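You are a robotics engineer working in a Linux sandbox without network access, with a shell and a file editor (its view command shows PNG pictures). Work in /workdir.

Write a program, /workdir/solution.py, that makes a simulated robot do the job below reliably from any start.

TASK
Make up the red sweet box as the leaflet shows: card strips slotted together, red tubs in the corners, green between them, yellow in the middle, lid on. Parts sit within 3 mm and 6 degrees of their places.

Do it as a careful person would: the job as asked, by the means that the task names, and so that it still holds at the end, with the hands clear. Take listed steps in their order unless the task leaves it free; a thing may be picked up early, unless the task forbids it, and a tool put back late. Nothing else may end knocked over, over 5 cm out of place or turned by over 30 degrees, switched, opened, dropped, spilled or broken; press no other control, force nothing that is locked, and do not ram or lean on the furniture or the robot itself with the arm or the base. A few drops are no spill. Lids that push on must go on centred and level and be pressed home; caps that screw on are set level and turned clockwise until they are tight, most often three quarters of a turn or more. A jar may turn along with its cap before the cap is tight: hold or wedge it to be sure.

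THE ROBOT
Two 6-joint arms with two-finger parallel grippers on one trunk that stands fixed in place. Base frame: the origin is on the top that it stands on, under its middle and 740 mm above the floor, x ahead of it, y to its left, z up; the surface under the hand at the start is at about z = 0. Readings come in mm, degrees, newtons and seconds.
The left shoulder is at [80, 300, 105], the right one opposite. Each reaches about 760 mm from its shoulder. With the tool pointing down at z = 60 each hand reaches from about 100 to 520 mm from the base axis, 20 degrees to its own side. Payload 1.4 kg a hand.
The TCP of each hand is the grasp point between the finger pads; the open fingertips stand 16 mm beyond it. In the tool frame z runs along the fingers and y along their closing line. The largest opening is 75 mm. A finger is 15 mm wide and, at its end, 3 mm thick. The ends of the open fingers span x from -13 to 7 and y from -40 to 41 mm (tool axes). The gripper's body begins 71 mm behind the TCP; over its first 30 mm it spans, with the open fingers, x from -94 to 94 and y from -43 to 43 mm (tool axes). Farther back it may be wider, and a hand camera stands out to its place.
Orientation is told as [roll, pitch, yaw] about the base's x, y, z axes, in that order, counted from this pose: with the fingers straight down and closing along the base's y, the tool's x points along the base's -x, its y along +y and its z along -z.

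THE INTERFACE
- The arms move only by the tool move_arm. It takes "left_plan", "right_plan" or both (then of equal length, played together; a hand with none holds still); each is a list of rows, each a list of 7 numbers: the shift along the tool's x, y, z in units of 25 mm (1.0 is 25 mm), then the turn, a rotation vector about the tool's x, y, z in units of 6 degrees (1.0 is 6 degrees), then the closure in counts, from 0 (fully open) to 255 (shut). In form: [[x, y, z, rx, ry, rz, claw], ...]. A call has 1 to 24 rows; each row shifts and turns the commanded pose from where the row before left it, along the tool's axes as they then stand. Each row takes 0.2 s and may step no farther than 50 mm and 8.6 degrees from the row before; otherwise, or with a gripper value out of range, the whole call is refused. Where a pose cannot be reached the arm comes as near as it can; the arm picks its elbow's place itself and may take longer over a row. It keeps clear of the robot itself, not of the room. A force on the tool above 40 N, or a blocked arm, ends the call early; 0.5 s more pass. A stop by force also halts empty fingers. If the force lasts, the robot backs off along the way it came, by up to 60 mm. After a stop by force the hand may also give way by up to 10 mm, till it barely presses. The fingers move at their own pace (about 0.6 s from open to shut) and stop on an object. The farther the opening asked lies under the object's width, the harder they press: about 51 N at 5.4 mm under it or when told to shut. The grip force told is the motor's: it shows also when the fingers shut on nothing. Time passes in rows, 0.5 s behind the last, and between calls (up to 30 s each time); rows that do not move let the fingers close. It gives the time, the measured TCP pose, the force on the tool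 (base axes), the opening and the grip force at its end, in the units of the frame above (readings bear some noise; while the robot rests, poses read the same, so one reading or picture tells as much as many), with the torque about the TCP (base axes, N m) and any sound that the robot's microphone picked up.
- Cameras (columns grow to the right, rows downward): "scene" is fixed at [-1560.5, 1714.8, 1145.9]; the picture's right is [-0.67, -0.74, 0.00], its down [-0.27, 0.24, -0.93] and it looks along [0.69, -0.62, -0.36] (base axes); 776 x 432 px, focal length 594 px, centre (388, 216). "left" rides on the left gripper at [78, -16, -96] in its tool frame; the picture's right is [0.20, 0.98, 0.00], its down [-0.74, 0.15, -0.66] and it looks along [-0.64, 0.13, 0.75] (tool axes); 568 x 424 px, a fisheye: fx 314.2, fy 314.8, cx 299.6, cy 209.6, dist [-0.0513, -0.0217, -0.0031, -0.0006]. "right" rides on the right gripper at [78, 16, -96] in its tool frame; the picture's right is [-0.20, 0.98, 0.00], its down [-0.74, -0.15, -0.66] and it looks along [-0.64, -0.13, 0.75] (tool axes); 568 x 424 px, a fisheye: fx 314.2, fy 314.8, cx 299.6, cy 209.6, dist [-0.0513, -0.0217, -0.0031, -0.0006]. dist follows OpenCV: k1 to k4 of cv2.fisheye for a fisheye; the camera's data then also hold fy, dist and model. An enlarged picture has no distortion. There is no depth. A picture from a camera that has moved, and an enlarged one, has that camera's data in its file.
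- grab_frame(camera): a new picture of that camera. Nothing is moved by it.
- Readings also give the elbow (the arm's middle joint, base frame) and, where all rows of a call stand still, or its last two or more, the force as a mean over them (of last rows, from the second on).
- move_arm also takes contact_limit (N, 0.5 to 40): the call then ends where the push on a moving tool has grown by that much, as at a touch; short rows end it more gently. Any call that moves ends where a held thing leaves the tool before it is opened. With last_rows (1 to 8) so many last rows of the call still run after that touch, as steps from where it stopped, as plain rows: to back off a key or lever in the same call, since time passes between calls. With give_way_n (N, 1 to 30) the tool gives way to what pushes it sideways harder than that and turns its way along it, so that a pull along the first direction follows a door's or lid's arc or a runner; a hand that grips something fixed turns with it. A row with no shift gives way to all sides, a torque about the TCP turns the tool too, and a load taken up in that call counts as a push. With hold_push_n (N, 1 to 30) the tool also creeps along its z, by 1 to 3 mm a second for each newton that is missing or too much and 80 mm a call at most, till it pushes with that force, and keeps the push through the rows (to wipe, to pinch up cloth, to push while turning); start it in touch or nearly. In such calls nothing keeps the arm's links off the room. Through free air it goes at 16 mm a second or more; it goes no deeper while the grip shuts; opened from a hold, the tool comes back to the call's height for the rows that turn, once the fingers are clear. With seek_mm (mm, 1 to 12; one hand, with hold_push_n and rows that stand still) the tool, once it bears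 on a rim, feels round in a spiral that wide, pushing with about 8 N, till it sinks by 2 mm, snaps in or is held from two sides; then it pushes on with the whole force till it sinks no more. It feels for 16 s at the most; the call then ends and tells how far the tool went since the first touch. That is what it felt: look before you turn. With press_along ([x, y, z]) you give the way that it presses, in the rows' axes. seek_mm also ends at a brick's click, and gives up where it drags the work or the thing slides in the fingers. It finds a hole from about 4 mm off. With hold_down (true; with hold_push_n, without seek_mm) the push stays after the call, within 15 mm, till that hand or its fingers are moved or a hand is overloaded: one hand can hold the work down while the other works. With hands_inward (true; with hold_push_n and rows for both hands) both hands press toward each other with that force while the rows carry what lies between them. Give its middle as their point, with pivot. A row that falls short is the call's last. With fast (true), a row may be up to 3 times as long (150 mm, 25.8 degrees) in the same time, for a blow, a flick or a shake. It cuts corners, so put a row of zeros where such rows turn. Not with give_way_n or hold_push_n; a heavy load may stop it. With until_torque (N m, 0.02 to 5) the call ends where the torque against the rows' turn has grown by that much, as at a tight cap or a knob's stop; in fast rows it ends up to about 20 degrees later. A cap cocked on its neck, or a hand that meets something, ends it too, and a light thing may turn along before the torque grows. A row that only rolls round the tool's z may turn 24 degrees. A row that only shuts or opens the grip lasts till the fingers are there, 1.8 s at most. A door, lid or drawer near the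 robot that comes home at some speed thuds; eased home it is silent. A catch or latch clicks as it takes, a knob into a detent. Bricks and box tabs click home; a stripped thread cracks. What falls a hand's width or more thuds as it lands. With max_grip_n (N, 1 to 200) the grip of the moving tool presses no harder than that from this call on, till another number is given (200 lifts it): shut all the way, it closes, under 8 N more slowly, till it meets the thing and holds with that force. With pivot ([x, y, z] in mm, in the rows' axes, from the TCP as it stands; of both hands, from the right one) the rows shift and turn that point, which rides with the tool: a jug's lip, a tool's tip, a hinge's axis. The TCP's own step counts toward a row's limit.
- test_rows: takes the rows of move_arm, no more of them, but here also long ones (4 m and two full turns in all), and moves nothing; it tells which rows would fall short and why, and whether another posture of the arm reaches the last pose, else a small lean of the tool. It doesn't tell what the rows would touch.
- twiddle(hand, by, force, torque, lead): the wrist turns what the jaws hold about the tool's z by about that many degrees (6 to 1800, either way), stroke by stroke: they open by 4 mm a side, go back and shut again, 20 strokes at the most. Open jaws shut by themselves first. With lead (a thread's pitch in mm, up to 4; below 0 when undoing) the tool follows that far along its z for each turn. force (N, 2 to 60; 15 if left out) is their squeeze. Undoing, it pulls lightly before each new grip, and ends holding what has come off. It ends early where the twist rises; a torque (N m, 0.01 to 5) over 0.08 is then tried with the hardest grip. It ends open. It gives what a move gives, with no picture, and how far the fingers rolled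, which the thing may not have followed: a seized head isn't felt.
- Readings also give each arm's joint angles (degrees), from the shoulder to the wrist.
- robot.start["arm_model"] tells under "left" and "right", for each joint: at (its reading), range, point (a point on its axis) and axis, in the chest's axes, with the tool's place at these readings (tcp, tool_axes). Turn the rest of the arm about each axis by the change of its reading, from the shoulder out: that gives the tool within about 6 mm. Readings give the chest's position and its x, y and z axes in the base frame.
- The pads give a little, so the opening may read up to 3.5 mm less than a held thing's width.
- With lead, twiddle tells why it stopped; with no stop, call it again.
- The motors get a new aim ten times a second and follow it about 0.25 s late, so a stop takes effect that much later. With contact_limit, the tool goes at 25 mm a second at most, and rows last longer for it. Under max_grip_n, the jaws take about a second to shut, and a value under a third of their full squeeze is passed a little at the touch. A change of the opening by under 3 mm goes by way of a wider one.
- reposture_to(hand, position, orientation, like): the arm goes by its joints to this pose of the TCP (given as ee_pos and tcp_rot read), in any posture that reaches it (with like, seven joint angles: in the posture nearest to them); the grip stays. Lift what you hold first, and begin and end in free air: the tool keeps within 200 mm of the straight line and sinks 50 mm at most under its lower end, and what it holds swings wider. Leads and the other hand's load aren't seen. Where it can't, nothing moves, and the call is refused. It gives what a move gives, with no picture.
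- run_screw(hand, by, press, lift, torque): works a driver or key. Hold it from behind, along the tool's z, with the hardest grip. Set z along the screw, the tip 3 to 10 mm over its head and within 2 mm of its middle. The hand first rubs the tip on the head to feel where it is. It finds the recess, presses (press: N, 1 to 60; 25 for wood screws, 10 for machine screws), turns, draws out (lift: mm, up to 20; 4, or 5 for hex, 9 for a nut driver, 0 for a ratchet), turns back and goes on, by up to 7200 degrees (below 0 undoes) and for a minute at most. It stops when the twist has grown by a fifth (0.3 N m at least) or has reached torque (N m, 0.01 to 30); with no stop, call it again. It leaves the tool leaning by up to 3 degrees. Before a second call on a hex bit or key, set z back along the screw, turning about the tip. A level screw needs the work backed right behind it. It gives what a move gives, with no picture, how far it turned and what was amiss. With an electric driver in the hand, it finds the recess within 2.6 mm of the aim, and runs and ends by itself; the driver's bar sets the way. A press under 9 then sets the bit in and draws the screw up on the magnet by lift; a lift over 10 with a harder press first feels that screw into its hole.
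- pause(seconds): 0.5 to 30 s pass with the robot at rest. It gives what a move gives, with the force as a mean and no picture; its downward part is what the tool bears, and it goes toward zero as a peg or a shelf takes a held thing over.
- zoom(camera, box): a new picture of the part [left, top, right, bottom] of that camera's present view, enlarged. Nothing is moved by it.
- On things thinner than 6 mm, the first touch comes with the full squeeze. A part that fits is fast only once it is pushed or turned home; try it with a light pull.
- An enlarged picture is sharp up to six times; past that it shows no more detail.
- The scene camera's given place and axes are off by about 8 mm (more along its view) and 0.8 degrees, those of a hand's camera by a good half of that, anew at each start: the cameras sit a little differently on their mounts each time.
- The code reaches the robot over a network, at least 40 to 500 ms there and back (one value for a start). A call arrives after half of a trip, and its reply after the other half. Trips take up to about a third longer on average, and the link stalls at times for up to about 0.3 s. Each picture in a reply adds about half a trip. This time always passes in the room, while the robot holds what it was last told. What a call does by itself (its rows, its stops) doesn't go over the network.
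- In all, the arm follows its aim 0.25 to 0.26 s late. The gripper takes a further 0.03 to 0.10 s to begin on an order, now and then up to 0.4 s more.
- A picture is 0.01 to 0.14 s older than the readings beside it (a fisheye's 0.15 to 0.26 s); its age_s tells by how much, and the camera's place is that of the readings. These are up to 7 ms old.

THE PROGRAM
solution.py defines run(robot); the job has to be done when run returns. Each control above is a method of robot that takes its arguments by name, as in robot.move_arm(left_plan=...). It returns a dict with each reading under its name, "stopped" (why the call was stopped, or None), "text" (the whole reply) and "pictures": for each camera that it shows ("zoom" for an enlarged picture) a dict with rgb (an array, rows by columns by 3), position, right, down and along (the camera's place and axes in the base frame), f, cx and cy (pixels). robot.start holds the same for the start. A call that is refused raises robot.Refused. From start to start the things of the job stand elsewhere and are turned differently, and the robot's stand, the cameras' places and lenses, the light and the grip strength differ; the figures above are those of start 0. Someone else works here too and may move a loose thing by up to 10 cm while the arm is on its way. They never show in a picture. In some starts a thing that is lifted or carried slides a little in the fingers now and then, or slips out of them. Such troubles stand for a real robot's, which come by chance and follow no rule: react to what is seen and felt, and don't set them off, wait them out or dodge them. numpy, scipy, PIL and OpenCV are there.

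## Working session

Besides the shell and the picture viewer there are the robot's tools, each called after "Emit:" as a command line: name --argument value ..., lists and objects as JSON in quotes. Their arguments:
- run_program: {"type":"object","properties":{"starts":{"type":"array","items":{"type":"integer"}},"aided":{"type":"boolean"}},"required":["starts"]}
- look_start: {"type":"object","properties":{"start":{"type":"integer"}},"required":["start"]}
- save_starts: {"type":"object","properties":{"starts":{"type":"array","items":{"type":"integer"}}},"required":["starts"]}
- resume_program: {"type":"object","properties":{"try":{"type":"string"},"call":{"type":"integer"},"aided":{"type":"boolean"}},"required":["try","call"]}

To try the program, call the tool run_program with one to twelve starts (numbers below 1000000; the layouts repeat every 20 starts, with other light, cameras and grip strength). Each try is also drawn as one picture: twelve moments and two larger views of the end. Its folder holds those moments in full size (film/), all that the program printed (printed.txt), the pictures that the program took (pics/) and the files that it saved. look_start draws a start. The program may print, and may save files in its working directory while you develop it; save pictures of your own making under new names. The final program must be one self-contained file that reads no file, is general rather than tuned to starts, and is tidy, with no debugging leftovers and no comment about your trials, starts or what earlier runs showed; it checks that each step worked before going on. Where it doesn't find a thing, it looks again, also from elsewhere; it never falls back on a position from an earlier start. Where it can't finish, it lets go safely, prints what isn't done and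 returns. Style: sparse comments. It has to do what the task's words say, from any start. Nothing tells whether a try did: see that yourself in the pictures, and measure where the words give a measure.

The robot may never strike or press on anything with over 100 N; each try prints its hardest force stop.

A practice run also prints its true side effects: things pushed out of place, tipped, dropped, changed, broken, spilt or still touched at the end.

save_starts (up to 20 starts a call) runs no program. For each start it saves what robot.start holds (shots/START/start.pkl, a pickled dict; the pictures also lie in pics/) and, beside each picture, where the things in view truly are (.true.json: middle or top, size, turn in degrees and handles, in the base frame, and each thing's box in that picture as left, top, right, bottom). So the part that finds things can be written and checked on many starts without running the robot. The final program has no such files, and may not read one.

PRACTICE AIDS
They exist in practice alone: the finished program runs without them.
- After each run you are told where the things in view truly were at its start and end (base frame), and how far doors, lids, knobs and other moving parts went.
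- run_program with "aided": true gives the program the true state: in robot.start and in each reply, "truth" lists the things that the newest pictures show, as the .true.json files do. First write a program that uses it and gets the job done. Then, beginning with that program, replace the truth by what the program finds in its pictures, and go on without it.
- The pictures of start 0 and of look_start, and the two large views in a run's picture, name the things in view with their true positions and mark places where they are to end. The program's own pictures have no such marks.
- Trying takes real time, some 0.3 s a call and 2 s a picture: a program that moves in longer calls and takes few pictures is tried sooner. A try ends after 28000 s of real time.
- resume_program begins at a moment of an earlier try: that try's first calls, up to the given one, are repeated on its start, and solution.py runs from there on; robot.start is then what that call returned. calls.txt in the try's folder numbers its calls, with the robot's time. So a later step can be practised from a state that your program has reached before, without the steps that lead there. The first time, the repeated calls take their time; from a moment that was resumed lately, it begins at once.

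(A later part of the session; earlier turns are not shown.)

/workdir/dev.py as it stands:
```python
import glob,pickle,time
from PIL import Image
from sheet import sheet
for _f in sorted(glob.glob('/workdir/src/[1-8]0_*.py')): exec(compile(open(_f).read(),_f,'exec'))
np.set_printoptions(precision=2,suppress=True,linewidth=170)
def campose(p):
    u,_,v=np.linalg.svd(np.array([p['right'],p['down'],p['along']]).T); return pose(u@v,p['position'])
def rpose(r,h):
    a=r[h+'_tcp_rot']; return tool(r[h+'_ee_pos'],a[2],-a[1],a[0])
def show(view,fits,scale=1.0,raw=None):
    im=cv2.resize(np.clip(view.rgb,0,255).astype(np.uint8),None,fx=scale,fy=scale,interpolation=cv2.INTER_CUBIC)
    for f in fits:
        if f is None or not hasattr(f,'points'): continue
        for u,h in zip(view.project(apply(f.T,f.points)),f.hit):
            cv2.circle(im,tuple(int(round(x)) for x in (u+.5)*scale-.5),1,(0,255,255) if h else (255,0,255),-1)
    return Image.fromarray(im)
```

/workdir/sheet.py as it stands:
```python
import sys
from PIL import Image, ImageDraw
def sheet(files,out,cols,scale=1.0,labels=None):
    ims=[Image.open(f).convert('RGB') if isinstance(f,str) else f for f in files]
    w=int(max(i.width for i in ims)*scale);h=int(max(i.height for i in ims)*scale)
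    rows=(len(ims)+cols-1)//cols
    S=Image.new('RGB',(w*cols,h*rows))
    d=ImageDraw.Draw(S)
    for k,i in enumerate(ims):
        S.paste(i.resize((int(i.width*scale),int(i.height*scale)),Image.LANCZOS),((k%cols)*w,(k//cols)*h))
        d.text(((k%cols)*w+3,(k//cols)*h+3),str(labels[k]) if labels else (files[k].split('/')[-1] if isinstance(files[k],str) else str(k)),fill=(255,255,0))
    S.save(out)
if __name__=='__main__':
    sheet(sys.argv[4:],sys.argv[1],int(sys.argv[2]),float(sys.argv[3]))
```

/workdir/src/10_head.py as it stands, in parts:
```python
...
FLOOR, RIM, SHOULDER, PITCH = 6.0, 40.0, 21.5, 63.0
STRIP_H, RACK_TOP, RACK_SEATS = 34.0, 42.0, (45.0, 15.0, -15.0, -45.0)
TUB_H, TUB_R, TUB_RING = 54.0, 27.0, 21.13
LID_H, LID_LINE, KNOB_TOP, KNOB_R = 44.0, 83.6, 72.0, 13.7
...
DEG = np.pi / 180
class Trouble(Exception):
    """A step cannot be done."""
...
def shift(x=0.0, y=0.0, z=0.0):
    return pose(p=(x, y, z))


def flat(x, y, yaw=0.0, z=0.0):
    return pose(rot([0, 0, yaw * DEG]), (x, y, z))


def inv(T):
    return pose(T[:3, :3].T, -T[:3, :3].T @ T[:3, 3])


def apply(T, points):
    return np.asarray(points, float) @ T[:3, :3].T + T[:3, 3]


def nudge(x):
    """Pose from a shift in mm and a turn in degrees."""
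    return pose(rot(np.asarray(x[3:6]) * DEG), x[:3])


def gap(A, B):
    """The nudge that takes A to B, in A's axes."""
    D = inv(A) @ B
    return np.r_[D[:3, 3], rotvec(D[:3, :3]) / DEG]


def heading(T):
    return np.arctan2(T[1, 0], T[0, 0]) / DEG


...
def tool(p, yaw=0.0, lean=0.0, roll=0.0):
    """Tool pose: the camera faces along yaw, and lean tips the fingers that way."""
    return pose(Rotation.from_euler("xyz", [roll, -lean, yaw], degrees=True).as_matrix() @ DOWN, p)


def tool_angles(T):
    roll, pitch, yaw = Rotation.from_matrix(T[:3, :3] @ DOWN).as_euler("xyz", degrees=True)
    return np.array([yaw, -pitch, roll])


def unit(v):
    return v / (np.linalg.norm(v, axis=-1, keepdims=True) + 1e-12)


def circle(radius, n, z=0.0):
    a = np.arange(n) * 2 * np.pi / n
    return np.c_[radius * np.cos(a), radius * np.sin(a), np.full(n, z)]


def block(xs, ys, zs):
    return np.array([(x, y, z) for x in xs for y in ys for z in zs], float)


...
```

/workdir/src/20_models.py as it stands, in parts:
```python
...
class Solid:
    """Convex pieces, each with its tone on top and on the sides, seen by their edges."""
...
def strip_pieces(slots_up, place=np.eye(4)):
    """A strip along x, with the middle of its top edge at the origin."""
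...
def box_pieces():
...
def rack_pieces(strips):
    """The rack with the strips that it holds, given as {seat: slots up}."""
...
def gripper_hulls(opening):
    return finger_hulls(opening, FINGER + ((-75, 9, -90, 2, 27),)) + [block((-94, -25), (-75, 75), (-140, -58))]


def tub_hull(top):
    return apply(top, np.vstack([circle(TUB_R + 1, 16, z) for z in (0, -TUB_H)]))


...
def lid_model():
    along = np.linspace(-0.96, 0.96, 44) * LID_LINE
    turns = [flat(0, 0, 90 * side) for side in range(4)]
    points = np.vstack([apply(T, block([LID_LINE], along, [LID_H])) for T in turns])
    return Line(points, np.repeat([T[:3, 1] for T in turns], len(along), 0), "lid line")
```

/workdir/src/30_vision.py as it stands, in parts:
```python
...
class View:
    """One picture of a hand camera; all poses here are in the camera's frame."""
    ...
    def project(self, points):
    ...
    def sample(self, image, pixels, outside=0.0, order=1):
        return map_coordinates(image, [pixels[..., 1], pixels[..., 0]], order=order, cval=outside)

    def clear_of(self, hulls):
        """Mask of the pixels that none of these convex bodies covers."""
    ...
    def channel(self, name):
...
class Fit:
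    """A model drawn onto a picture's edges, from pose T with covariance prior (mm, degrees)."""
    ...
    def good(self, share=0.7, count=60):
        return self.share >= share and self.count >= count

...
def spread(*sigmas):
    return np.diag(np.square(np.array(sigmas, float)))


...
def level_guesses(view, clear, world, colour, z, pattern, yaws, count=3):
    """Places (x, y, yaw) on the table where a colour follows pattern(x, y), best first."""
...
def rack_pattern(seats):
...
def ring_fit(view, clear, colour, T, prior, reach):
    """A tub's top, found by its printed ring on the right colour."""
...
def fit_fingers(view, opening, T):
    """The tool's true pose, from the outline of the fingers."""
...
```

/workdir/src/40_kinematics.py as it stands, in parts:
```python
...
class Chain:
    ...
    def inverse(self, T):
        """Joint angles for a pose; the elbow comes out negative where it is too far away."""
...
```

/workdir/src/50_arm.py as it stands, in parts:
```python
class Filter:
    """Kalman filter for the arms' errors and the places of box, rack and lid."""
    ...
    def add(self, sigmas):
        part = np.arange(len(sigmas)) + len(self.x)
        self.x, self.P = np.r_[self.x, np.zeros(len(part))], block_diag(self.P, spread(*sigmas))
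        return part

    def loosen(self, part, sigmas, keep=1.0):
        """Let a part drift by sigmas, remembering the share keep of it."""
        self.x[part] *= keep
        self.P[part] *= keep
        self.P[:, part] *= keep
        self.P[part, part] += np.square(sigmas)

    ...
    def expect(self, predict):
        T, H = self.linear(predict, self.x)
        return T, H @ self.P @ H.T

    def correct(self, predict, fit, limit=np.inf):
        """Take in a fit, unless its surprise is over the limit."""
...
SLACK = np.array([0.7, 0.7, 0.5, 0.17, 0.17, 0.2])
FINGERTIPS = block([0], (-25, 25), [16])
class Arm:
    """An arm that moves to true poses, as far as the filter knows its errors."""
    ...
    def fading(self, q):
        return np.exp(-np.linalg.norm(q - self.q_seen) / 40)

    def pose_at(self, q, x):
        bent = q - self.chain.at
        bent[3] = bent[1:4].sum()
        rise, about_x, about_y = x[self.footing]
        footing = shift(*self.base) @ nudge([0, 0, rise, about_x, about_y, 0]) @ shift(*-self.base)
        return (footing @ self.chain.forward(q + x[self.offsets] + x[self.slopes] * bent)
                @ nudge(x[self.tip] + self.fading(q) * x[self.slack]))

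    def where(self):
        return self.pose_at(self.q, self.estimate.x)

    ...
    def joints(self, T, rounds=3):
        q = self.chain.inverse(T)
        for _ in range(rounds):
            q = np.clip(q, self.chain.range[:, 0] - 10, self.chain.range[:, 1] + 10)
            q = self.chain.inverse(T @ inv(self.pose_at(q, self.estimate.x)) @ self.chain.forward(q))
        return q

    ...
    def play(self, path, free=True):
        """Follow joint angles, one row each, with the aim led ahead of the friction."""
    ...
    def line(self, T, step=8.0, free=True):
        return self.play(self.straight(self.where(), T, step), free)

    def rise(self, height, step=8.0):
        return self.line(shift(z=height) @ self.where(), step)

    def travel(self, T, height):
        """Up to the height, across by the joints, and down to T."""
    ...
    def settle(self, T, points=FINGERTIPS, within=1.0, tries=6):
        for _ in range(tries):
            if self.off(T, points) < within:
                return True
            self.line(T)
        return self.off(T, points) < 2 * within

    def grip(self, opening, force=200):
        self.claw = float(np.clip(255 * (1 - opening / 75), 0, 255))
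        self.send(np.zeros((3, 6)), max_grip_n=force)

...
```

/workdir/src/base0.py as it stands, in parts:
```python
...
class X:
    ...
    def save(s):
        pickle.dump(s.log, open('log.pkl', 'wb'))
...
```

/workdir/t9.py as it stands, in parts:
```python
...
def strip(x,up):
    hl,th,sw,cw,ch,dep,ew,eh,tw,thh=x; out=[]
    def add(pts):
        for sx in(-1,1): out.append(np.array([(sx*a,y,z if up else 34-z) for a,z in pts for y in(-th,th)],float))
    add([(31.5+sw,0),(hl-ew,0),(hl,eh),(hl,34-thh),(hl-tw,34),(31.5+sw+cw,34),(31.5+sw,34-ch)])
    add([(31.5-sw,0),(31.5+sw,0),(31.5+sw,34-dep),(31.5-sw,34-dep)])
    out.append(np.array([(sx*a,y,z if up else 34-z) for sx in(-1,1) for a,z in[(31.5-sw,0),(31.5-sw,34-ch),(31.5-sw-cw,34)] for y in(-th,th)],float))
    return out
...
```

```bash
cd /workdir && cat > src/60_things.py <<'EOF'
# ---------------------------------------------------------------- things

class Landmark:
    """A thing on the table whose place the filter keeps."""
    hidden, known = (), False

    def __init__(self, estimate):
        self.estimate, self.part = estimate, estimate.add([1, 1, 1])

    def place(self):
        return flat(*self.estimate.x[self.part])

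    def disturb(self, distance, angle):
        self.estimate.loosen(self.part, [distance, distance, angle])


class Box(Landmark):
    name, colour, height, symmetry, marks, usual = "box", "yellow", 38, 90, 150, (300, -50)
    bulk = block((-106, 106), (-106, 106), (0, FLOOR + TUB_H))
    pattern = staticmethod(box_pattern)

    def __init__(self, estimate):
        super().__init__(estimate)
        self.strips, self.tubs = [], {}
        self.rebuild()

    def rebuild(self):
        self.model = Solid(box_pieces() + [piece for strip in self.strips for piece in strip_pieces(*strip)])
        self.hidden = [tub_hull(cell_top(cell)) for cell in self.tubs]


class Rack(Landmark):
    name, colour, height, symmetry, marks, usual = "rack", "yellow", 36, 180, 70, (300, -270)
    bulk = block((-100, 100), (-62, 62), (0, RACK_TOP))

    def __init__(self, estimate):
        super().__init__(estimate)
        self.strips = dict.fromkeys(RACK_SEATS, False)
        self.rebuild()

    def rebuild(self):
        self.model, self.pattern = Solid(rack_pieces(self.strips)), rack_pattern(list(self.strips) or RACK_SEATS)


class Lid(Landmark):
    name, colour, height, symmetry, marks, usual = "lid", "red", LID_H, 90, 70, (330, -500)
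    bulk = block((-106, 106), (-106, 106), (0, LID_H))
    pattern, model = staticmethod(lid_pattern), lid_model()


def cell_top(cell):
    return shift(PITCH * cell[0], PITCH * cell[1], FLOOR + TUB_H)


class Load:
    """A thing to carry; T is its pose in the tool frame."""
    T = None

    def refit(self, arm, view):
        """Measure the pose in the fingers again; false if the thing is gone."""
        fits = [self.match(view, arm.mount @ self.T @ nudge(slide)) for slide in self.slides]
        fit = max(filter(None, fits), key=Fit.merit, default=None)
        self.fit = fit
        if fit:
            self.T = inv(arm.mount) @ fit.T
        return bool(fit)


class StripLoad(Load):
    name, opening, force, widths, depth, lift = "strip", 24, 200, (0, 4.5), 16, 42
    grasps = [tool((0, 0, 0), 0, lean) for lean in (0, 10, 20)]
    hulls = [block((-92, 92), (-2, 2), (0, -STRIP_H))]
    points = block((-92, 92), [0], [-STRIP_H])
    slides = [np.zeros(6)]
    clearance = 78

    def __init__(self, slots_up):
        self.model = Solid(strip_pieces(slots_up), spacing=1.0)

    def match(self, view, T):
        fit = Fit(view, self.model, T, spread(2, 0.6, 2, 0.7, 2, 0.5), view.hand, 6)
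        return fit if fit.good(0.5, 40) else None


class TubLoad(Load):
    opening, force, widths, depth, lift = 68, 30, (48, 57), 12, 44
    grasps = [tool((0, 0, 4), 0, lean) for lean in (-10, 0, 10, 20, 30)]
    hulls = [tub_hull(np.eye(4))]
    points = block([0], [0], (0, -TUB_H))
    slides = [np.zeros(6)]
    clearance = 72

    def __init__(self, colour):
        self.colour, self.name = colour, colour + " tub"

    def match(self, view, T):
        return ring_fit(view, view.hand, self.colour, T, spread(4, 1, 4, 2, 6, 0.1), 10)


class LidLoad(Load):
    name, opening, force, widths, depth, lift = "lid", 50, 40, (20, 30), 14, 52
    grasps = [tool((0, 0, KNOB_TOP + 2), yaw, lean) for yaw in (0, 30, 60) for lean in (10, 20)]
    hulls = [apply(flat(0, 0, 90 * side), block((79, 105), (-105, 105), (0, LID_H))) for side in range(4)]
    hulls.append(np.vstack([circle(19, 12, LID_H), circle(19, 12, KNOB_TOP)]))
    points = block((-100, 100), (-100, 100), [0])
    slides = [np.zeros(6)]
    clearance = 72

    def match(self, view, T):
        fit = Fit(view, Lid.model, T, spread(3, 3, 3, 3, 3, 3), view.hand, 12)
        return fit if fit.good(0.6, 40) else None
EOF
cat > src/70_job.py <<'EOF'
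# ---------------------------------------------------------------- the job

# Places to look from, about an arm's base: radius, azimuth and the hand's turn, inward.
LOOKOUTS = ((200, 10, 0), (260, 60, -25), (230, -45, 15), (370, 25, 0), (370, -25, 0),
            (380, 60, 0), (240, -30, 80), (240, 45, -80), (330, -65, 0))
LOOK_HEIGHT = 120.0


class Job:
    def __init__(self, robot):
        self.robot, self.estimate = robot, Filter()
        self.left, self.right = (Arm(robot, hand, self.estimate) for hand in ("left", "right"))
        self.box, self.rack, self.lid = (kind(self.estimate) for kind in (Box, Rack, Lid))
        self.tubs, self.busy = [], [self.left, self.right]

    # ---- moving

    def go(self, arm, T):
        """Travel to T above everything on the table, with the other arm out of the way."""
        for other in self.busy:
            if other is not arm:
                self.park(other)
        self.busy = [arm]
        arm.travel(T, self.safe_height(arm, T))

    def safe_height(self, arm, T):
        if arm.load is None:
            return 105
        return arm.load.clearance + T[2, 3] - apply(T @ arm.load.T, arm.load.points)[:, 2].min()

    def park(self, arm):
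        arm.travel(tool((200, 470 * arm.side, 125), 50 * arm.side), 125)

    def overlook(self, arm, spot, turn=0.0, lean=0.0):
        """Go where the hand's camera has a good view of a spot on the table."""
        way = np.asarray(spot[:2]) - arm.base[:2]
        azimuth = np.arctan2(way[1], way[0])
        yaw = azimuth + turn * DEG
        way = way - 35 * np.array([np.cos(yaw), np.sin(yaw)])
        way = unit(way) * np.clip(np.linalg.norm(way), 175, 410)
        T = tool((*(arm.base[:2] + way), LOOK_HEIGHT), yaw / DEG, lean)
        self.go(arm, shift(z=max(self.safe_height(arm, T) - LOOK_HEIGHT, 0)) @ T)

    def lookouts(self, arm, spot):
        """Visit the arm's lookouts, the nearest to a spot first."""
        stops = [(arm.base[:2] + (radius + 35) * flat(0, 0, -arm.side * azimuth)[:2, 0], -arm.side * turn)
                 for radius, azimuth, turn in LOOKOUTS]
        for place, turn in sorted(stops, key=lambda stop: np.linalg.norm(stop[0] - spot[:2])):
            self.overlook(arm, place, turn)
            yield

    # ---- looking

    def find_fingers(self, arm):
        for _ in range(3):
            arm.grip(75)
            fit = fit_fingers(arm.view(), arm.opening, arm.mount)
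            if fit.good(0.75, 100):
                arm.mount = fit.T
                return
            next(self.lookouts(arm, np.random.uniform(-500, 500, 2)))
        raise Trouble(f"the {arm.hand} camera does not show the fingers")

    def sight(self, arm, thing, view=None):
        """Find a landmark in a picture and learn from it; false if it does not show."""
        view = view or arm.view()
        estimate, world = self.estimate, arm.world()
        held = [apply(arm.mount @ arm.load.T, hull) for hull in arm.load.hulls] if arm.load else []
        clear = view.hand & view.clear_of(held)
        keep = min(arm.fading(arm.q), 0.95)
        estimate.loosen(arm.slack, SLACK * np.sqrt(1 - keep ** 2), keep)
        arm.q_seen = arm.q

        def predict(x):
            return arm.mount @ inv(arm.pose_at(arm.q, x)) @ flat(*x[thing.part])

        def match(T, prior, reach):
            return Fit(view, thing.model, T, prior, clear & view.clear_of([apply(T, h) for h in thing.hidden]), reach)

        fit = None
        if thing.known:
            T, doubt = estimate.expect(predict)
            reach = np.clip(3 * np.sqrt(np.trace(doubt[:3, :3])), 6, 14)
            fit = match(T, 4 * doubt + spread(3, 3, 1.5, 0.5, 0.5, 1.5), reach)
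        if not (fit and fit.good(0.7, 50)):
            if thing is not self.box and self.box.known:
                clear = clear & view.clear_of([apply(world @ self.box.place(), self.box.bulk)])
            yaws = estimate.x[thing.part][2] + np.arange(-thing.symmetry / 2, thing.symmetry / 2, 5)
            guesses = level_guesses(view, clear, world, thing.colour, thing.height, thing.pattern, yaws)
            fits = [match(world @ flat(*guess), spread(12, 12, 15, 3, 3, 5), 14) for guess in guesses]
            fits = [match(fit.T, spread(5, 5, 5, 2, 2, 2), 5) for fit in fits if fit.good(0.5, 30)]
            fit = max(fits, key=Fit.merit, default=None)
            if not (fit and fit.good(0.75, thing.marks)):
                return False
            place = inv(world) @ fit.T
            estimate.x[thing.part] = *place[:2, 3], heading(place)
            thing.disturb(100, 30)
            thing.known = True
        if not estimate.correct(predict, fit, limit=30):
            thing.disturb(20, 8)
            estimate.correct(predict, fit)
        self.fit = fit
        return True

    def find(self, arm, thing):
        """Look for a landmark where it was last, then from everywhere else."""
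        spot = thing.place()[:2, 3] if thing.known else np.array(thing.usual)
        self.overlook(arm, spot)
        if not (self.sight(arm, thing) or any(self.sight(arm, thing) for _ in self.lookouts(arm, spot))):
            raise Trouble(f"the {thing.name} is not to be seen")

    def calibrate(self, arm):
        """Views of the box from several sides tell the filter how the arm is bent."""
        self.find(arm, self.box)
        for turn, lean in ((-55, 10), (55, -5), (0, 20)):
            self.overlook(arm, self.box.place()[:2, 3], turn, lean)
            self.sight(arm, self.box)

    def read_rack(self, arm):
        """Which strips stand slots up: their top edge is broken at the slots."""
        rack = self.rack
        self.find(arm, rack)
        for turn in (0, 45, -45, 80):
            self.overlook(arm, rack.place()[:2, 3], turn)
            view = arm.view()
            rack.known = False
            if self.sight(arm, rack, view):
                dips = {seat: slot_dip(view, arm.world() @ rack.place() @ shift(y=seat, z=RACK_TOP))
                        for seat in RACK_SEATS}
                self.dips = dips
                if sorted(dips.values())[1] < 0.12 and sorted(dips.values())[2] > 0.22 and min(dips.values()) >= 0:
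                    rack.strips = {seat: dip > 0.22 for seat, dip in dips.items()}
                    rack.rebuild()
                    return
        raise Trouble("the strips in the rack cannot be told apart")

    # ---- planning

    def comfort(self, arm, T, lift):
        """How well an arm works from T up to lift above it; minus infinity if not at all."""
        q = arm.joints(T, 1)
        room = min(arm.chain.room(q), arm.chain.room(arm.joints(shift(z=lift) @ T, 1)))
        body = apply(T, [(85, -16 * arm.side, -90), (-15, 70, -80), (-15, -70, -80), (-90, 0, -80)])
        posts = np.array([self.left.base, self.right.base, (0, 0, 0)])
        space = np.linalg.norm(body[:, None, :2] - posts[:, :2], axis=2).min()
        if room < 1.5 or space < 50:
            return -np.inf
        return min(room, 7) + min(space, 100) / 8 - abs(q[5]) / 60 - abs(tool_angles(T)[1] - 5) / 25

    def options(self, load, places, penalty=lambda T: 0):
        """For each arm and grasp, the best of these equal poses of the load, as (score, index)."""
        return {(arm, k): max((self.comfort(arm, place @ grasp, load.lift) - penalty(place @ grasp), index)
                              for index, place in enumerate(places))
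                for arm in (self.left, self.right) for k, grasp in enumerate(load.grasps)}

    def pair(self, source, target):
        """The best way to carry between two sets of options: score, arm, grasp and both indices."""
        return max(((source[arm, k][0] + target[arm, k][0] + (arm in self.busy), arm, k,
                     source[arm, k][1], target[arm, k][1]) for arm, k in source), key=lambda way: way[0])

    # ---- taking and putting

    def take(self, arm, load, grasp, place, locate):
        """Grip the load at place; locate(view) gives its pose afresh, or None."""
        def look():
            now = locate(arm.view())
            if now is None or np.abs(gap(place, now)).max() > 25:
                raise Trouble(f"the {load.name} is not where it was")
            return now @ grasp

        self.go(arm, shift(z=load.depth + 28) @ place @ grasp)
        arm.grip(load.opening)
        goal = look()
        arm.settle(shift(z=load.depth + 7) @ goal, within=1.5)
        arm.line(goal, 5)
        for _ in range(3):
            goal = look()
            if arm.off(goal, FINGERTIPS) < 1.5:
                break
            if arm.off(goal, FINGERTIPS) > 6:
                raise Trouble(f"the {load.name} is not between the fingers")
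            arm.settle(goal)
        arm.relax()
        before = arm.where()
        arm.grip(0, load.force)
        if not load.widths[0] <= arm.opening <= load.widths[1]:
            arm.grip(load.opening)
            raise Trouble(f"the fingers missed the {load.name}")
        load.T = inv(before) @ goal @ inv(grasp)
        load.T[:3, 3] -= [0, apply(load.T, grasp[:3, 3])[1], 0]
        arm.load = load
        arm.rise(load.lift, 5)

    def check_load(self, arm, view):
        load = arm.load
        if not load.refit(arm, view):
            arm.load = None
            raise Trouble(f"the {load.name} has left the fingers")

    def align(self, arm, seat, height, within):
        """Bring the load to a height above its seat in the box, by sight; gives the tool's goal."""
        load = arm.load
        for looks in range(5):
            view = arm.view()
            self.check_load(arm, arm.view(IN_HAND) if load.name == "strip" else view)
            if not self.sight(arm, self.box, view):
                raise Trouble("the box is not where it was")
            goal, points = self.box.place() @ seat @ inv(load.T), apply(load.T, load.points)
            off = arm.off(shift(z=height) @ goal, points)
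            if off > 40:
                raise Trouble("the box is not where it was")
            arm.settle(shift(z=height) @ goal, points, within)
            if off < 2.5:
                return goal
        raise Trouble(f"the {load.name} does not stay over its place")

    def lower(self, arm, goal, stages):
        """Go down by stages; false if the load meets something above its seat."""
        for height in stages:
            arm.line(shift(z=height) @ goal, 3, free=False)
            if arm.where()[2, 3] - goal[2, 3] > max(height, 0) + 4:
                return False
        return True

    def release(self, arm, opening):
        load = arm.load
        arm.relax()
        arm.grip(opening)
        arm.load = None
        arm.rise(load.depth + 14, 6)
        self.box.disturb(1, 0.5)

    # ---- strips

    def insert_strip(self, slots_up, offset):
        arm, rack, box, load = self.right, self.rack, self.box, StripLoad(slots_up)
        seat = max((seat for seat, kind in rack.strips.items() if kind == slots_up), key=abs)
        turns = [flat(0, 0, 0), flat(0, 0, 180)]
        sources = [shift(y=seat, z=RACK_TOP) @ turn for turn in turns]
        seats = [flat(0, 0, 0 if slots_up else 90) @ shift(y=offset, z=RIM) @ turn for turn in turns]
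        score, arm, k, i, j = self.pair(self.options(load, [rack.place() @ T for T in sources]),
                                        self.options(load, [box.place() @ T for T in seats]))
        self.take(arm, load, load.grasps[k], rack.place() @ sources[i],
                  lambda view: rack.place() @ sources[i] if self.sight(arm, rack, view) else None)
        del rack.strips[seat]
        rack.rebuild()
        rack.disturb(1, 0.5)
        self.go(arm, shift(z=load.lift + 4) @ box.place() @ seats[j] @ inv(load.T))
        goal = self.align(arm, seats[j], STRIP_H + 6, 1.0)
        if not self.lower(arm, goal, (33, 26, 18, 8, 0, -4)):
            raise Trouble("the strip does not go in")
        self.release(arm, 20)
        box.strips.append((slots_up, seats[j]))
        box.rebuild()

    def run(self):
        for arm in (self.left, self.right):
            self.find_fingers(arm)
        self.calibrate(self.right)
        self.calibrate(self.left)
        self.read_rack(self.right)
        for slots_up in (True, False):
            for offset in (PITCH / 2, -PITCH / 2):
                self.insert_strip(slots_up, offset)
        self.overlook(self.right, self.box.place()[:2, 3], 0)
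        self.sight(self.right, self.box)


IN_HAND = (200, 0, 400, 200)


def run(robot):
    Job(robot).run()
EOF
cat >> src/30_vision.py <<'EOF'


def slot_dip(view, strip):
    """How much darker a strip's top edge is at the slots; negative where it does not show."""
    dips = []
    for side in (-1, 1):
        pixels = view.project(apply(strip, block(side * np.arange(16, 48, 0.5), (-0.7, 0, 0.7), [0])))
        gold = view.sample(view.channel("gold"), pixels).reshape(-1, 3).max(1)
        beside = min(np.median(gold[:16]), np.median(gold[-16:]))
        if view.sample(view.hand, pixels, order=0).all() and beside > 40:
            dips.append(max(1 - gold[20:44].min() / beside, 0))
    return max(dips, default=-1)
EOF
python3 - <<'EOF'
import re
s=open('/workdir/src/50_arm.py').read()
s=s.replace('''    def rise(self''','''    def relax(self):
        self.play([self.q], free=False)

    def rise(self''')
open('/workdir/src/50_arm.py','w').write(s)
EOF
cat > t20.py <<'EOF'
exec(open('dev.py').read())
C=pickle.load(open('tmp/cal.pkl','rb'))
O=pickle.load(open('tmp/obs.pkl','rb'))
for s in C:
    E=[e for e in C[s] if e['tag']=='rack']; OO=[o for o in O[s] if o['k']=='rack']
    for e,o in zip(E,OO):
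        v=View(e['pic']); v.hand=v.clear_of([apply(o['X'],x) for x in gripper_hulls(75)])
        print(s,np.array([slot_dip(v,o['T']@shift(y=k,z=42)) for k in RACK_SEATS]))
EOF
python3 t20.py
```

```text
4 [0.39 0.36 0.05 0.09]
4 [0.94 0.79 0.   0.05]
4 [0.96 0.93 0.   0.01]
4 [1.01 0.75 0.01 0.  ]
4 [0.83 0.74 0.   0.01]
4 [0.45 0.73 0.04 0.  ]
19 [0.4  0.37 0.   0.  ]
19 [0.49 0.74 0.13 0.03]
19 [1.03 0.75 0.05 0.06]
19 [1.   0.88 0.   0.  ]
19 [1.13 0.79 0.   0.  ]
19 [0.97 0.78 0.09 0.05]
```

```bash
cd /workdir && python3 - <<'EOF'
s=open('/workdir/src/70_job.py').read()
s=s.replace("for turn in (0, 45, -45, 80):","for turn in (50, -50, 0, 80):").replace("sorted(dips.values())[1] < 0.12 and sorted(dips.values())[2] > 0.22","sorted(dips.values())[1] < 0.2 and sorted(dips.values())[2] > 0.33").replace("dip > 0.22","dip > 0.3")
open('/workdir/src/70_job.py','w').write(s)
EOF
cat > src/95_debug.py <<'EOF'


# ================= development only
import pickle, traceback, functools
from PIL import Image
np.set_printoptions(precision=1, suppress=True, linewidth=200)
D = dict(n=0, calls=0, t=0, log=[], view=None, truth=None)
def say(*a): print(f"[{D['calls']:3d} p{D['n']:<3d}]", *a)
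def overlay(view, fits, tag):
    im = np.clip(view.rgb, 0, 255).astype(np.uint8).copy()
    for f in fits:
        if f is None or not hasattr(f, 'points'): continue
        for u, h in zip(view.project(apply(f.T, f.points)), f.hit):
            cv2.circle(im, tuple(int(round(x)) for x in u), 1, (0, 255, 255) if h else (255, 0, 255), -1)
    Image.fromarray(im).save(f"ov{view.n:03d}_{tag}.jpg", quality=88)
def wrapm(cls, name):
    def deco(f):
        old = getattr(cls, name)
        setattr(cls, name, lambda self, *a, **k: f(old, self, *a, **k))
    return deco
class Spy:
    def __init__(s, r): s.r = r; s.start = r.start; s.Refused = r.Refused
    def __getattr__(s, name):
        def call(**k):
            rep = getattr(s.r, name)(**k); D['calls'] += 1; D['last'] = rep
            if rep.get('truth'): D['truth'] = rep['truth']
            if name == 'move_arm' and (rep['stopped'] or any('reach' in x for x in rep)):
                say('STOP', rep['stopped'], [(x, rep[x]) for x in rep if 'reach' in x])
            for x in rep:
                if 'sound' in x or 'hear' in x: say('SOUND', x, rep[x])
            if rep.get('pictures'): D['pic'] = list(rep['pictures'].values())[0]
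            return rep
        return call
@wrapm(Arm, 'view')
def _(old, self, *a, **k):
    v = old(self, *a, **k); D['n'] += 1; v.n = D['n']; D['view'] = v
    D['log'].append(dict(n=v.n, call=D['calls'], hand=self.hand, pic=D['pic'], mount=self.mount, where=self.where(), q=self.q, opening=self.opening, gains=v.gains,
        load=self.load and (self.load.name, self.load.T.copy()), truth=D['truth'], places={t.name: t.place() for t in (D['job'].box, D['job'].rack, D['job'].lid)},
        strips=list(D['job'].box.strips), tubs=dict(D['job'].box.tubs), rack=dict(D['job'].rack.strips)))
    return v
@wrapm(Job, 'sight')
def _(old, self, arm, thing, view=None):
    view = view or arm.view(); before = inv(arm.where()) @ thing.place()
    ok = old(self, arm, thing, view)
    if ok:
        f = self.fit; overlay(view, [f], thing.name)
        say('sight', arm.hand[0], thing.name, f'{f.share:.2f}/{f.count} surprise {self.estimate.surprise:.0f}', self.estimate.x[thing.part], 'change', gap(before, inv(arm.where()) @ thing.place()))
    else: say('sight', arm.hand[0], thing.name, 'NOT FOUND')
    return ok
@wrapm(Load, 'refit')
def _(old, self, arm, view):
    T = self.T; ok = old(self, arm, view); f = self.fit
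    if ok: overlay(view, [f], 'load'); say('load', self.name, f'{f.share:.2f}/{f.count}', gap(T, self.T))
    else: say('load', self.name, 'NOT SEEN')
    return ok
@wrapm(Arm, 'settle')
def _(old, self, T, points=FINGERTIPS, *a, **k):
    c = D['calls']; b = self.off(T, points); ok = old(self, T, points, *a, **k)
    say(f"settle {b:.1f} -> {self.off(T, points):.1f} in {D['calls'] - c}")
    return ok
@wrapm(Arm, 'line')
def _(old, self, T, step=8.0, free=True):
    ok = old(self, T, step, free)
    if not free:
        w = self.where(); say('push', 'z %.1f' % T[2, 3], 'miss', w[:3, 3] - T[:3, 3], gap(T, w)[3:], 'F', np.array(D['last'][self.hand + '_wrist_force']))
    return ok
@wrapm(Arm, 'grip')
def _(old, self, opening, *a, **k):
    w = self.where(); old(self, opening, *a, **k); say('grip', opening, '->', self.opening, D['last'][self.hand + '_grip_force'], 'moved', gap(w, self.where()))
@wrapm(Job, 'take')
def _(old, self, arm, load, grasp, place, *a, **k):
    say('TAKE', load.name, arm.hand, 'at', place[:3, 3], 'tool', tool_angles(place @ grasp)); return old(self, arm, load, grasp, place, *a, **k)
@wrapm(Job, '__init__')
def _(old, self, robot):
    D['job'] = self; old(self, robot)
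_run = run
def run(robot):
    try: _run(Spy(robot))
    except Exception: print(traceback.format_exc())
    j = D['job']
    for a in (j.left, j.right): say(a.hand, 'offsets', j.estimate.x[a.offsets], 'footing', j.estimate.x[a.footing], 'tip', j.estimate.x[a.tip])
    pickle.dump(D['log'], open('log.pkl', 'wb'))
EOF
cat > build.sh <<'EOF'
#!/bin/bash
# ./build.sh [final]
cd /workdir
python3 - "$1" <<'PY'
import glob,sys
parts=[open(f).read().strip('\n') for f in sorted(glob.glob('src/[1-8]0_*.py'))]
s='\n\n\n'.join(parts)+'\n'
if sys.argv[1]!='final': s+=open('src/95_debug.py').read()
open('solution.py','w').write(s)
compile(s,'solution.py','exec')
print(len(s.splitlines()),'lines')
PY
EOF
chmod +x build.sh; ./build.sh
```

```text
1228 lines
```

Emit:
run_program --starts '[6]'

```text
start 6: the program ran to its end; ended at 108 s after 54 calls; force stops 0; side effects: gift strip is still touched; picture: runs/009_start6/film.png
truly, at the start (base frame, mm): red sweet box middle [297.0, -51.0, 20.0], turned -87.0 degrees; slotted card strip middle [282.0, -216.0, 25.0], turned 5.0 degrees; slotted card strip middle [285.0, -246.0, 25.0], turned 5.0 degrees; slotted card strip middle [287.0, -276.0, 25.0], turned 5.0 degrees; slotted card strip middle [290.0, -306.0, 25.0], turned 5.0 degrees; pistachio tub middle [230.0, 318.0, 35.0], turned -117.0 degrees; red date tub middle [227.0, 234.0, 35.0], turned -70.0 degrees; red date tub middle [224.0, 150.0, 35.0], turned -73.0 degrees; kumquat tub middle [314.0, 315.0, 35.0], turned -76.0 degrees; pistachio tub middle [311.0, 231.0, 35.0], turned -79.0 degrees; red date tub middle [308.0, 147.0, 35.0], turned -82.0 degrees; pistachio tub middle [398.0, 312.0, 35.0], turned -85.0 degrees; pistachio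 tub middle [395.0, 228.0, 35.0], turned -88.0 degrees; red date tub middle [384.0, 156.0, 35.0], turned -7.0 degrees; sweet box lid middle [425.0, -523.0, 36.0], turned -96.0 degrees; white tub tray middle [311.0, 231.0, 7.0], turned -92.0 degrees
truly, at the end (base frame, mm): red sweet box middle [297.0, -51.0, 20.0], turned -87.0 degrees; slotted card strip middle [295.0, -20.0, 26.0], turned 3.0 degrees; slotted card strip middle [285.0, -246.0, 25.0], turned 5.0 degrees; slotted card strip middle [287.0, -276.0, 25.0], turned 5.0 degrees; slotted card strip middle [290.0, -306.0, 25.0], turned 5.0 degrees; pistachio tub middle [230.0, 318.0, 35.0], turned -117.0 degrees; red date tub middle [227.0, 234.0, 35.0], turned -70.0 degrees; red date tub middle [224.0, 150.0, 35.0], turned -73.0 degrees; kumquat tub middle [314.0, 315.0, 35.0], turned -76.0 degrees; pistachio tub middle [311.0, 231.0, 35.0], turned -79.0 degrees; red date tub middle [308.0, 147.0, 35.0], turned -82.0 degrees; pistachio tub middle [398.0, 312.0, 35.0], turned -85.0 degrees; pistachio tub middle [395.0, 228.0, 35.0], turned -88.0 degrees; red date tub middle [384.0, 156.0, 35.0], turned -7.0 degrees; sweet box lid middle [425.0, -523.0, 36.0], turned -96.0 degrees; strip rack middle [286.0, -261.0, 10.0], turned -85.0 degrees
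 0.97/176 surprise 2 [ 289.2 -258.3    5.1] change [ 289.7 -259.3   -1.4   -0.3    0.5    5.5]
[ 28 p12 ] sight r rack 0.97/173 surprise 2 [ 289.3 -257.9    5.4] change [ 0.5  0.1  0.4 -0.2 -0.2  0.3]
[ 28 p12 ] TAKE strip right at [ 285.  -213.1   42. ] tool [ 5.4 -0.   0. ]
[ 30 p12 ] grip 24 -> 23.6 0.0 moved [-0.3  0.1  1.2 -0.   0.1  0.3]
[ 31 p13 ] sight r rack 1.00/151 surprise 2 [ 289.3 -258.9    5.2] change [-0.5 -0.9 -0.2  0.  -0.2 -0.3]
[ 32 p13 ] settle 10.9 -> 0.7 in 1
[ 34 p14 ] sight r rack 0.98/115 surprise 1 [ 289.4 -259.     5.1] change [-0.2 -0.4  0.1 -0.  -0.1 -0.1]
[ 35 p14 ] settle 1.5 -> 0.4 in 1
[ 36 p15 ] sight r rack 0.97/112 surprise 3 [ 289.4 -259.2    5.1] change [ 0.2 -0.3 -0.  -0.  -0.1  0. ]
[ 38 p15 ] grip 0 -> 2.2 55.8 moved [ 0.  -0.3  0.   0.1  0.   0. ]
[ 42 p17 ] load strip 0.96/160 [-1.3  1.   3.6 -0.3 -1.3 -0.2]
[ 42 p17 ] sight r box 0.89/416 surprise 2 [301.  -48.3   3.3] change [-1.1  0.6 -0.1 -0.1  0.2  0.2]
[ 43 p17 ] settle 6.3 -> 0.7 in 1
[ 45 p19 ] load strip 0.96/157 [-0.5  0.2  1.2 -0.1 -0.3  0.1]
[ 45 p19 ] sight r box 0.86/394 surprise 24 [300.9 -48.7   3.3] change [ 0.8 -0.7 -0.1  0.1  0.  -0.2]
[ 47 p19 ] settle 2.6 -> 0.6 in 2
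[ 49 p21 ] load strip 0.96/157 [-0.2  0.1  0.6 -0.  -0.3  0.1]
[ 49 p21 ] sight r box 0.87/391 surprise 9 [300.9 -48.7   3.3] change [ 0.1 -0.6  0.1 -0.   0.1 -0.1]
[ 49 p21 ] settle 0.5 -> 0.5 in 0
[ 50 p21 ] push z 66.6 miss [-0.5  0.7  0.7] [-0.2 -0.  -0. ] F [2.  4.8 2.2]
[ 51 p21 ] push z 59.6 miss [0.3 0.7 3. ] [-0.1  0.  -0. ] F [-0.1  0.1  2.4]
[ 52 p21 ] push z 51.6 miss [-0.3  0.7  2.6] [-0.1 -0.1 -0.1] F [-0.3  0.1  2.3]
[ 53 p21 ] push z 41.6 miss [-0.6  0.6  2.3] [-0.3 -0.1 -0.1] F [-0.7  0.5  2.9]
[ 54 p21 ] push z 33.6 miss [-0.8  1.3  8. ] [-0.2 -0.2 -0. ] F [2.6 2.5 6.7]
Traceback (most recent call last):
  File "solution.py", line 1224, in run
    try: _run(Spy(robot))
         ~~~~^^^^^^^^^^^^
  File "solution.py", line 1146, in run
    Job(robot).run()
    ~~~~~~~~~~~~~~^^
  File "solution.py", line 1137, in run
    self.insert_strip(slots_up, offset)
    ~~~~~~~~~~~~~~~~~^^^^^^^^^^^^^^^^^^
  File "solution.py", line 1124, in insert_strip
    raise Trouble("the strip does not go in")
<run_path>.Trouble: the strip does not go in

[ 54 p21 ] left offsets [-0.   0.1  0.5  0.2  1.3  2.5] footing [ 0.1  0.1 -0.1] tip [-1.5  0.1  0.4  0.3  0.2 -0.1]
[ 54 p21 ] right offsets [-0.4  0.8 -0.4 -0.8 -2.5 -1.4] footing [-0.3 -0.3 -0.9] tip [-1.3 -0.4 -0.2 -0.2  0.  -0. ]
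```

```bash
cd /workdir && head -30 runs/009_start6/printed.txt | cut -c1-170; ls runs/009_start6 runs/009_start6/film | tr '\n' ' '; python3 sheet.py tmp/a.png 2 1.0 runs/009_start6/ov021_load.jpg runs/009_start6/ov020_box.jpg
```

```text
[  1 p0  ] grip 75 -> 75.0 0.1 moved [-0.  -0.3  0.  -0.   0.   0. ]
[  3 p1  ] grip 75 -> 75.0 0.0 moved [ 0.   0.3  0.   0.  -0.1 -0. ]
[  7 p3  ] sight r box 0.89/419 surprise 1 [299.2 -50.1   2.5] change [301.1 -59.    0.5  -1.8  -0.7   2.5]
[  9 p4  ] sight r box 0.93/448 surprise 1 [300.8 -50.4   2.8] change [ 0.9  1.6 -0.3  0.1  0.  -0.1]
[ 11 p5  ] sight r box 0.95/462 surprise 1 [300.7 -47.9   3.2] change [ 0.7 -0.8  0.3  0.1  0.1 -0.2]
[ 13 p6  ] sight r box 0.90/458 surprise 3 [298.8 -45.5   3.9] change [ 1.   1.1 -0.4  0.2  0.2 -0.4]
[ 16 p7  ] sight l box 0.84/437 surprise 1 [302.  -48.    3.1] change [-5.6 -9.2  3.4 -1.1  0.6 -3.7]
[ 18 p8  ] sight l box 0.89/401 surprise 4 [302.  -48.5   3.1] change [ 3.3 -1.5  0.4 -0.7 -0.1  0.4]
[ 20 p9  ] sight l box 0.94/459 surprise 3 [300.6 -47.7   3.5] change [ 2.   0.7 -0.4 -0.  -0.3  0.4]
[ 22 p10 ] sight l box 0.90/429 surprise 1 [301.  -48.6   3.4] change [-0.5  0.6 -1.8  0.1 -0.  -0.1]
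[ 26 p11 ] sight r rack 0.97/176 surprise 2 [ 289.2 -258.3    5.1] change [ 289.7 -259.3   -1.4   -0.3    0.5    5.5]
[ 28 p12 ] sight r rack 0.97/173 surprise 2 [ 289.3 -257.9    5.4] change [ 0.5  0.1  0.4 -0.2 -0.2  0.3]
[ 28 p12 ] TAKE strip right at [ 285.  -213.1   42. ] tool [ 5.4 -0.   0. ]
[ 30 p12 ] grip 24 -> 23.6 0.0 moved [-0.3  0.1  1.2 -0.   0.1  0.3]
[ 31 p13 ] sight r rack 1.00/151 surprise 2 [ 289.3 -258.9    5.2] change [-0.5 -0.9 -0.2  0.  -0.2 -0.3]
[ 32 p13 ] settle 10.9 -> 0.7 in 1
[ 34 p14 ] sight r rack 0.98/115 surprise 1 [ 289.4 -259.     5.1] change [-0.2 -0.4  0.1 -0.  -0.1 -0.1]
[ 35 p14 ] settle 1.5 -> 0.4 in 1
[ 36 p15 ] sight r rack 0.97/112 surprise 3 [ 289.4 -259.2    5.1] change [ 0.2 -0.3 -0.  -0.  -0.1  0. ]
[ 38 p15 ] grip 0 -> 2.2 55.8 moved [ 0.  -0.3  0.   0.1  0.   0. ]
[ 42 p17 ] load strip 0.96/160 [-1.3  1.   3.6 -0.3 -1.3 -0.2]
[ 42 p17 ] sight r box 0.89/416 surprise 2 [301.  -48.3   3.3] change [-1.1  0.6 -0.1 -0.1  0.2  0.2]
[ 43 p17 ] settle 6.3 -> 0.7 in 1
[ 45 p19 ] load strip 0.96/157 [-0.5  0.2  1.2 -0.1 -0.3  0.1]
[ 45 p19 ] sight r box 0.86/394 surprise 24 [300.9 -48.7   3.3] change [ 0.8 -0.7 -0.1  0.1  0.  -0.2]
[ 47 p19 ] settle 2.6 -> 0.6 in 2
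[ 49 p21 ] load strip 0.96/157 [-0.2  0.1  0.6 -0.  -0.3  0.1]
[ 49 p21 ] sight r box 0.87/391 surprise 9 [300.9 -48.7   3.3] change [ 0.1 -0.6  0.1 -0.   0.1 -0.1]
[ 49 p21 ] settle 0.5 -> 0.5 in 0
[ 50 p21 ] push z 66.6 miss [-0.5  0.7  0.7] [-0.2 -0.  -0. ] F [2.  4.8 2.2]
runs/009_start6: calls.txt film film.png log.pkl ov003_box.jpg ov004_box.jpg ov005_box.jpg ov006_box.jpg ov007_box.jpg ov008_box.jpg ov009_box.jpg ov010_box.jpg ov011_rack.jpg ov012_rack.jpg ov013_rack.jpg ov014_rack.jpg ov015_rack.jpg ov016_box.jpg ov017_load.jpg ov018_box.jpg ov019_load.jpg ov020_box.jpg ov021_load.jpg pics printed.txt solution.py  runs/009_start6/film: 00_0s.png 01_8s.png 02_22s.png 03_32s.png 04_38s.png 05_59s.png 06_64s.png 07_79s.png 08_84s.png 09_91s.png 10_104s.png 11_108s.png 
```

View /workdir/tmp/a.png

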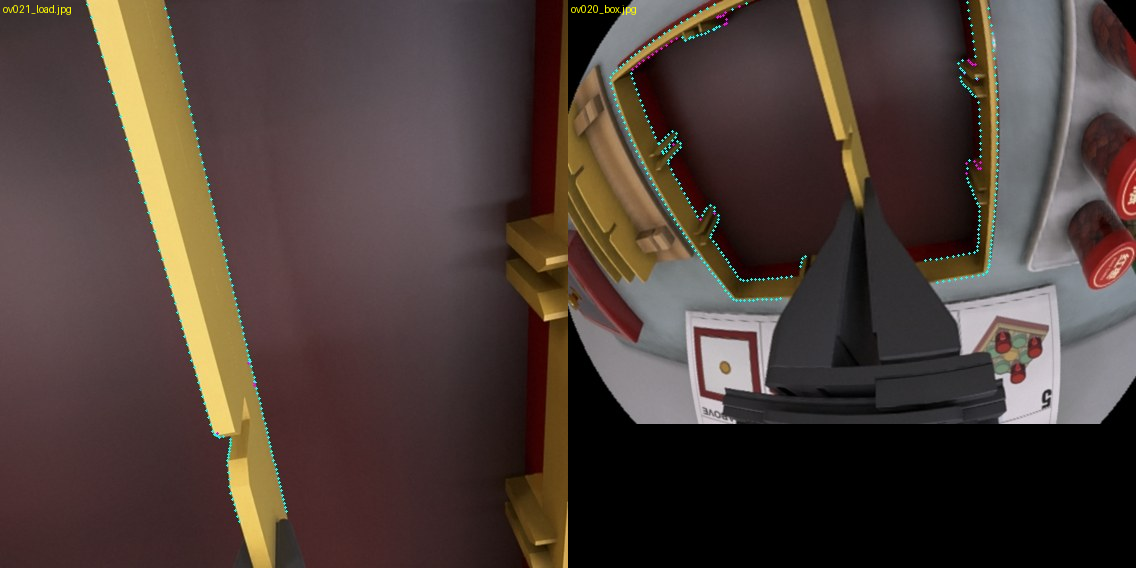

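```bash
cd /workdir && python3 - <<'EOF'
s=open('/workdir/src/60_things.py').read()
s=s.replace('''    def refit(self, arm, view):''','''    def gripped(self, arm):
        pass

    def refit(self, arm, view):''')
s=s.replace('''        fit = Fit(view, self.model, T, spread(2, 0.6, 2, 0.7, 2, 0.5), view.hand, 6)
        return fit if fit.good(0.5, 40) else None
''','''        fit = Fit(view, self.model, T, spread(2, 0.02, 2, 0.03, 2, 0.03), view.hand, 6)
        return fit if fit.good(0.5, 40) else None

    def gripped(self, arm):
        """Seen edge-on, its height is best known from the rack; the picture gives the rest."""
        view = arm.view(IN_HAND)
        fit = Fit(view, self.model, arm.mount @ self.T, spread(1, 1, 0.02, 1, 0.02, 1), view.hand, 8)
        self.fit = fit
        if fit.good(0.5, 40):
            self.T = inv(arm.mount) @ fit.T
''')
open('/workdir/src/60_things.py','w').write(s)
s=open('/workdir/src/70_job.py').read()
s=s.replace('''        arm.load = load
        arm.rise''','''        arm.load = load
        load.gripped(arm)
        arm.rise''')
s=s.replace('''        if not self.lower(arm, goal, (33, 26, 18, 8, 0, -4)):
            raise Trouble("the strip does not go in")
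''','''        for h in (33, 26, 18, 8, 0, -4, -8, -12): self.lower(arm, goal, (h,))
        self.check_load(arm, arm.view(IN_HAND)); self.sight(arm, box)
''')
open('/workdir/src/70_job.py','w').write(s)
s=open('/workdir/src/95_debug.py').read()
s=s.replace("'F', np.array(D['last'][self.hand + '_wrist_force']))","'F', np.array(D['last'][self.hand + '_wrist_force']), 'lag', self.chain.inverse(self.aim) - self.q)")
s=s.replace("@wrapm(Arm, 'settle')","""@wrapm(StripLoad, 'gripped')
def _(old, self, arm):
    T = self.T.copy(); old(self, arm); f = self.fit; overlay(D['view'], [f], 'load'); say('gripped', f'{f.share:.2f}/{f.count}', gap(T, self.T), self.T[:3, 3])
@wrapm(Arm, 'settle')""")
open('/workdir/src/95_debug.py','w').write(s)
EOF
./build.sh
```

```text
1243 lines
```

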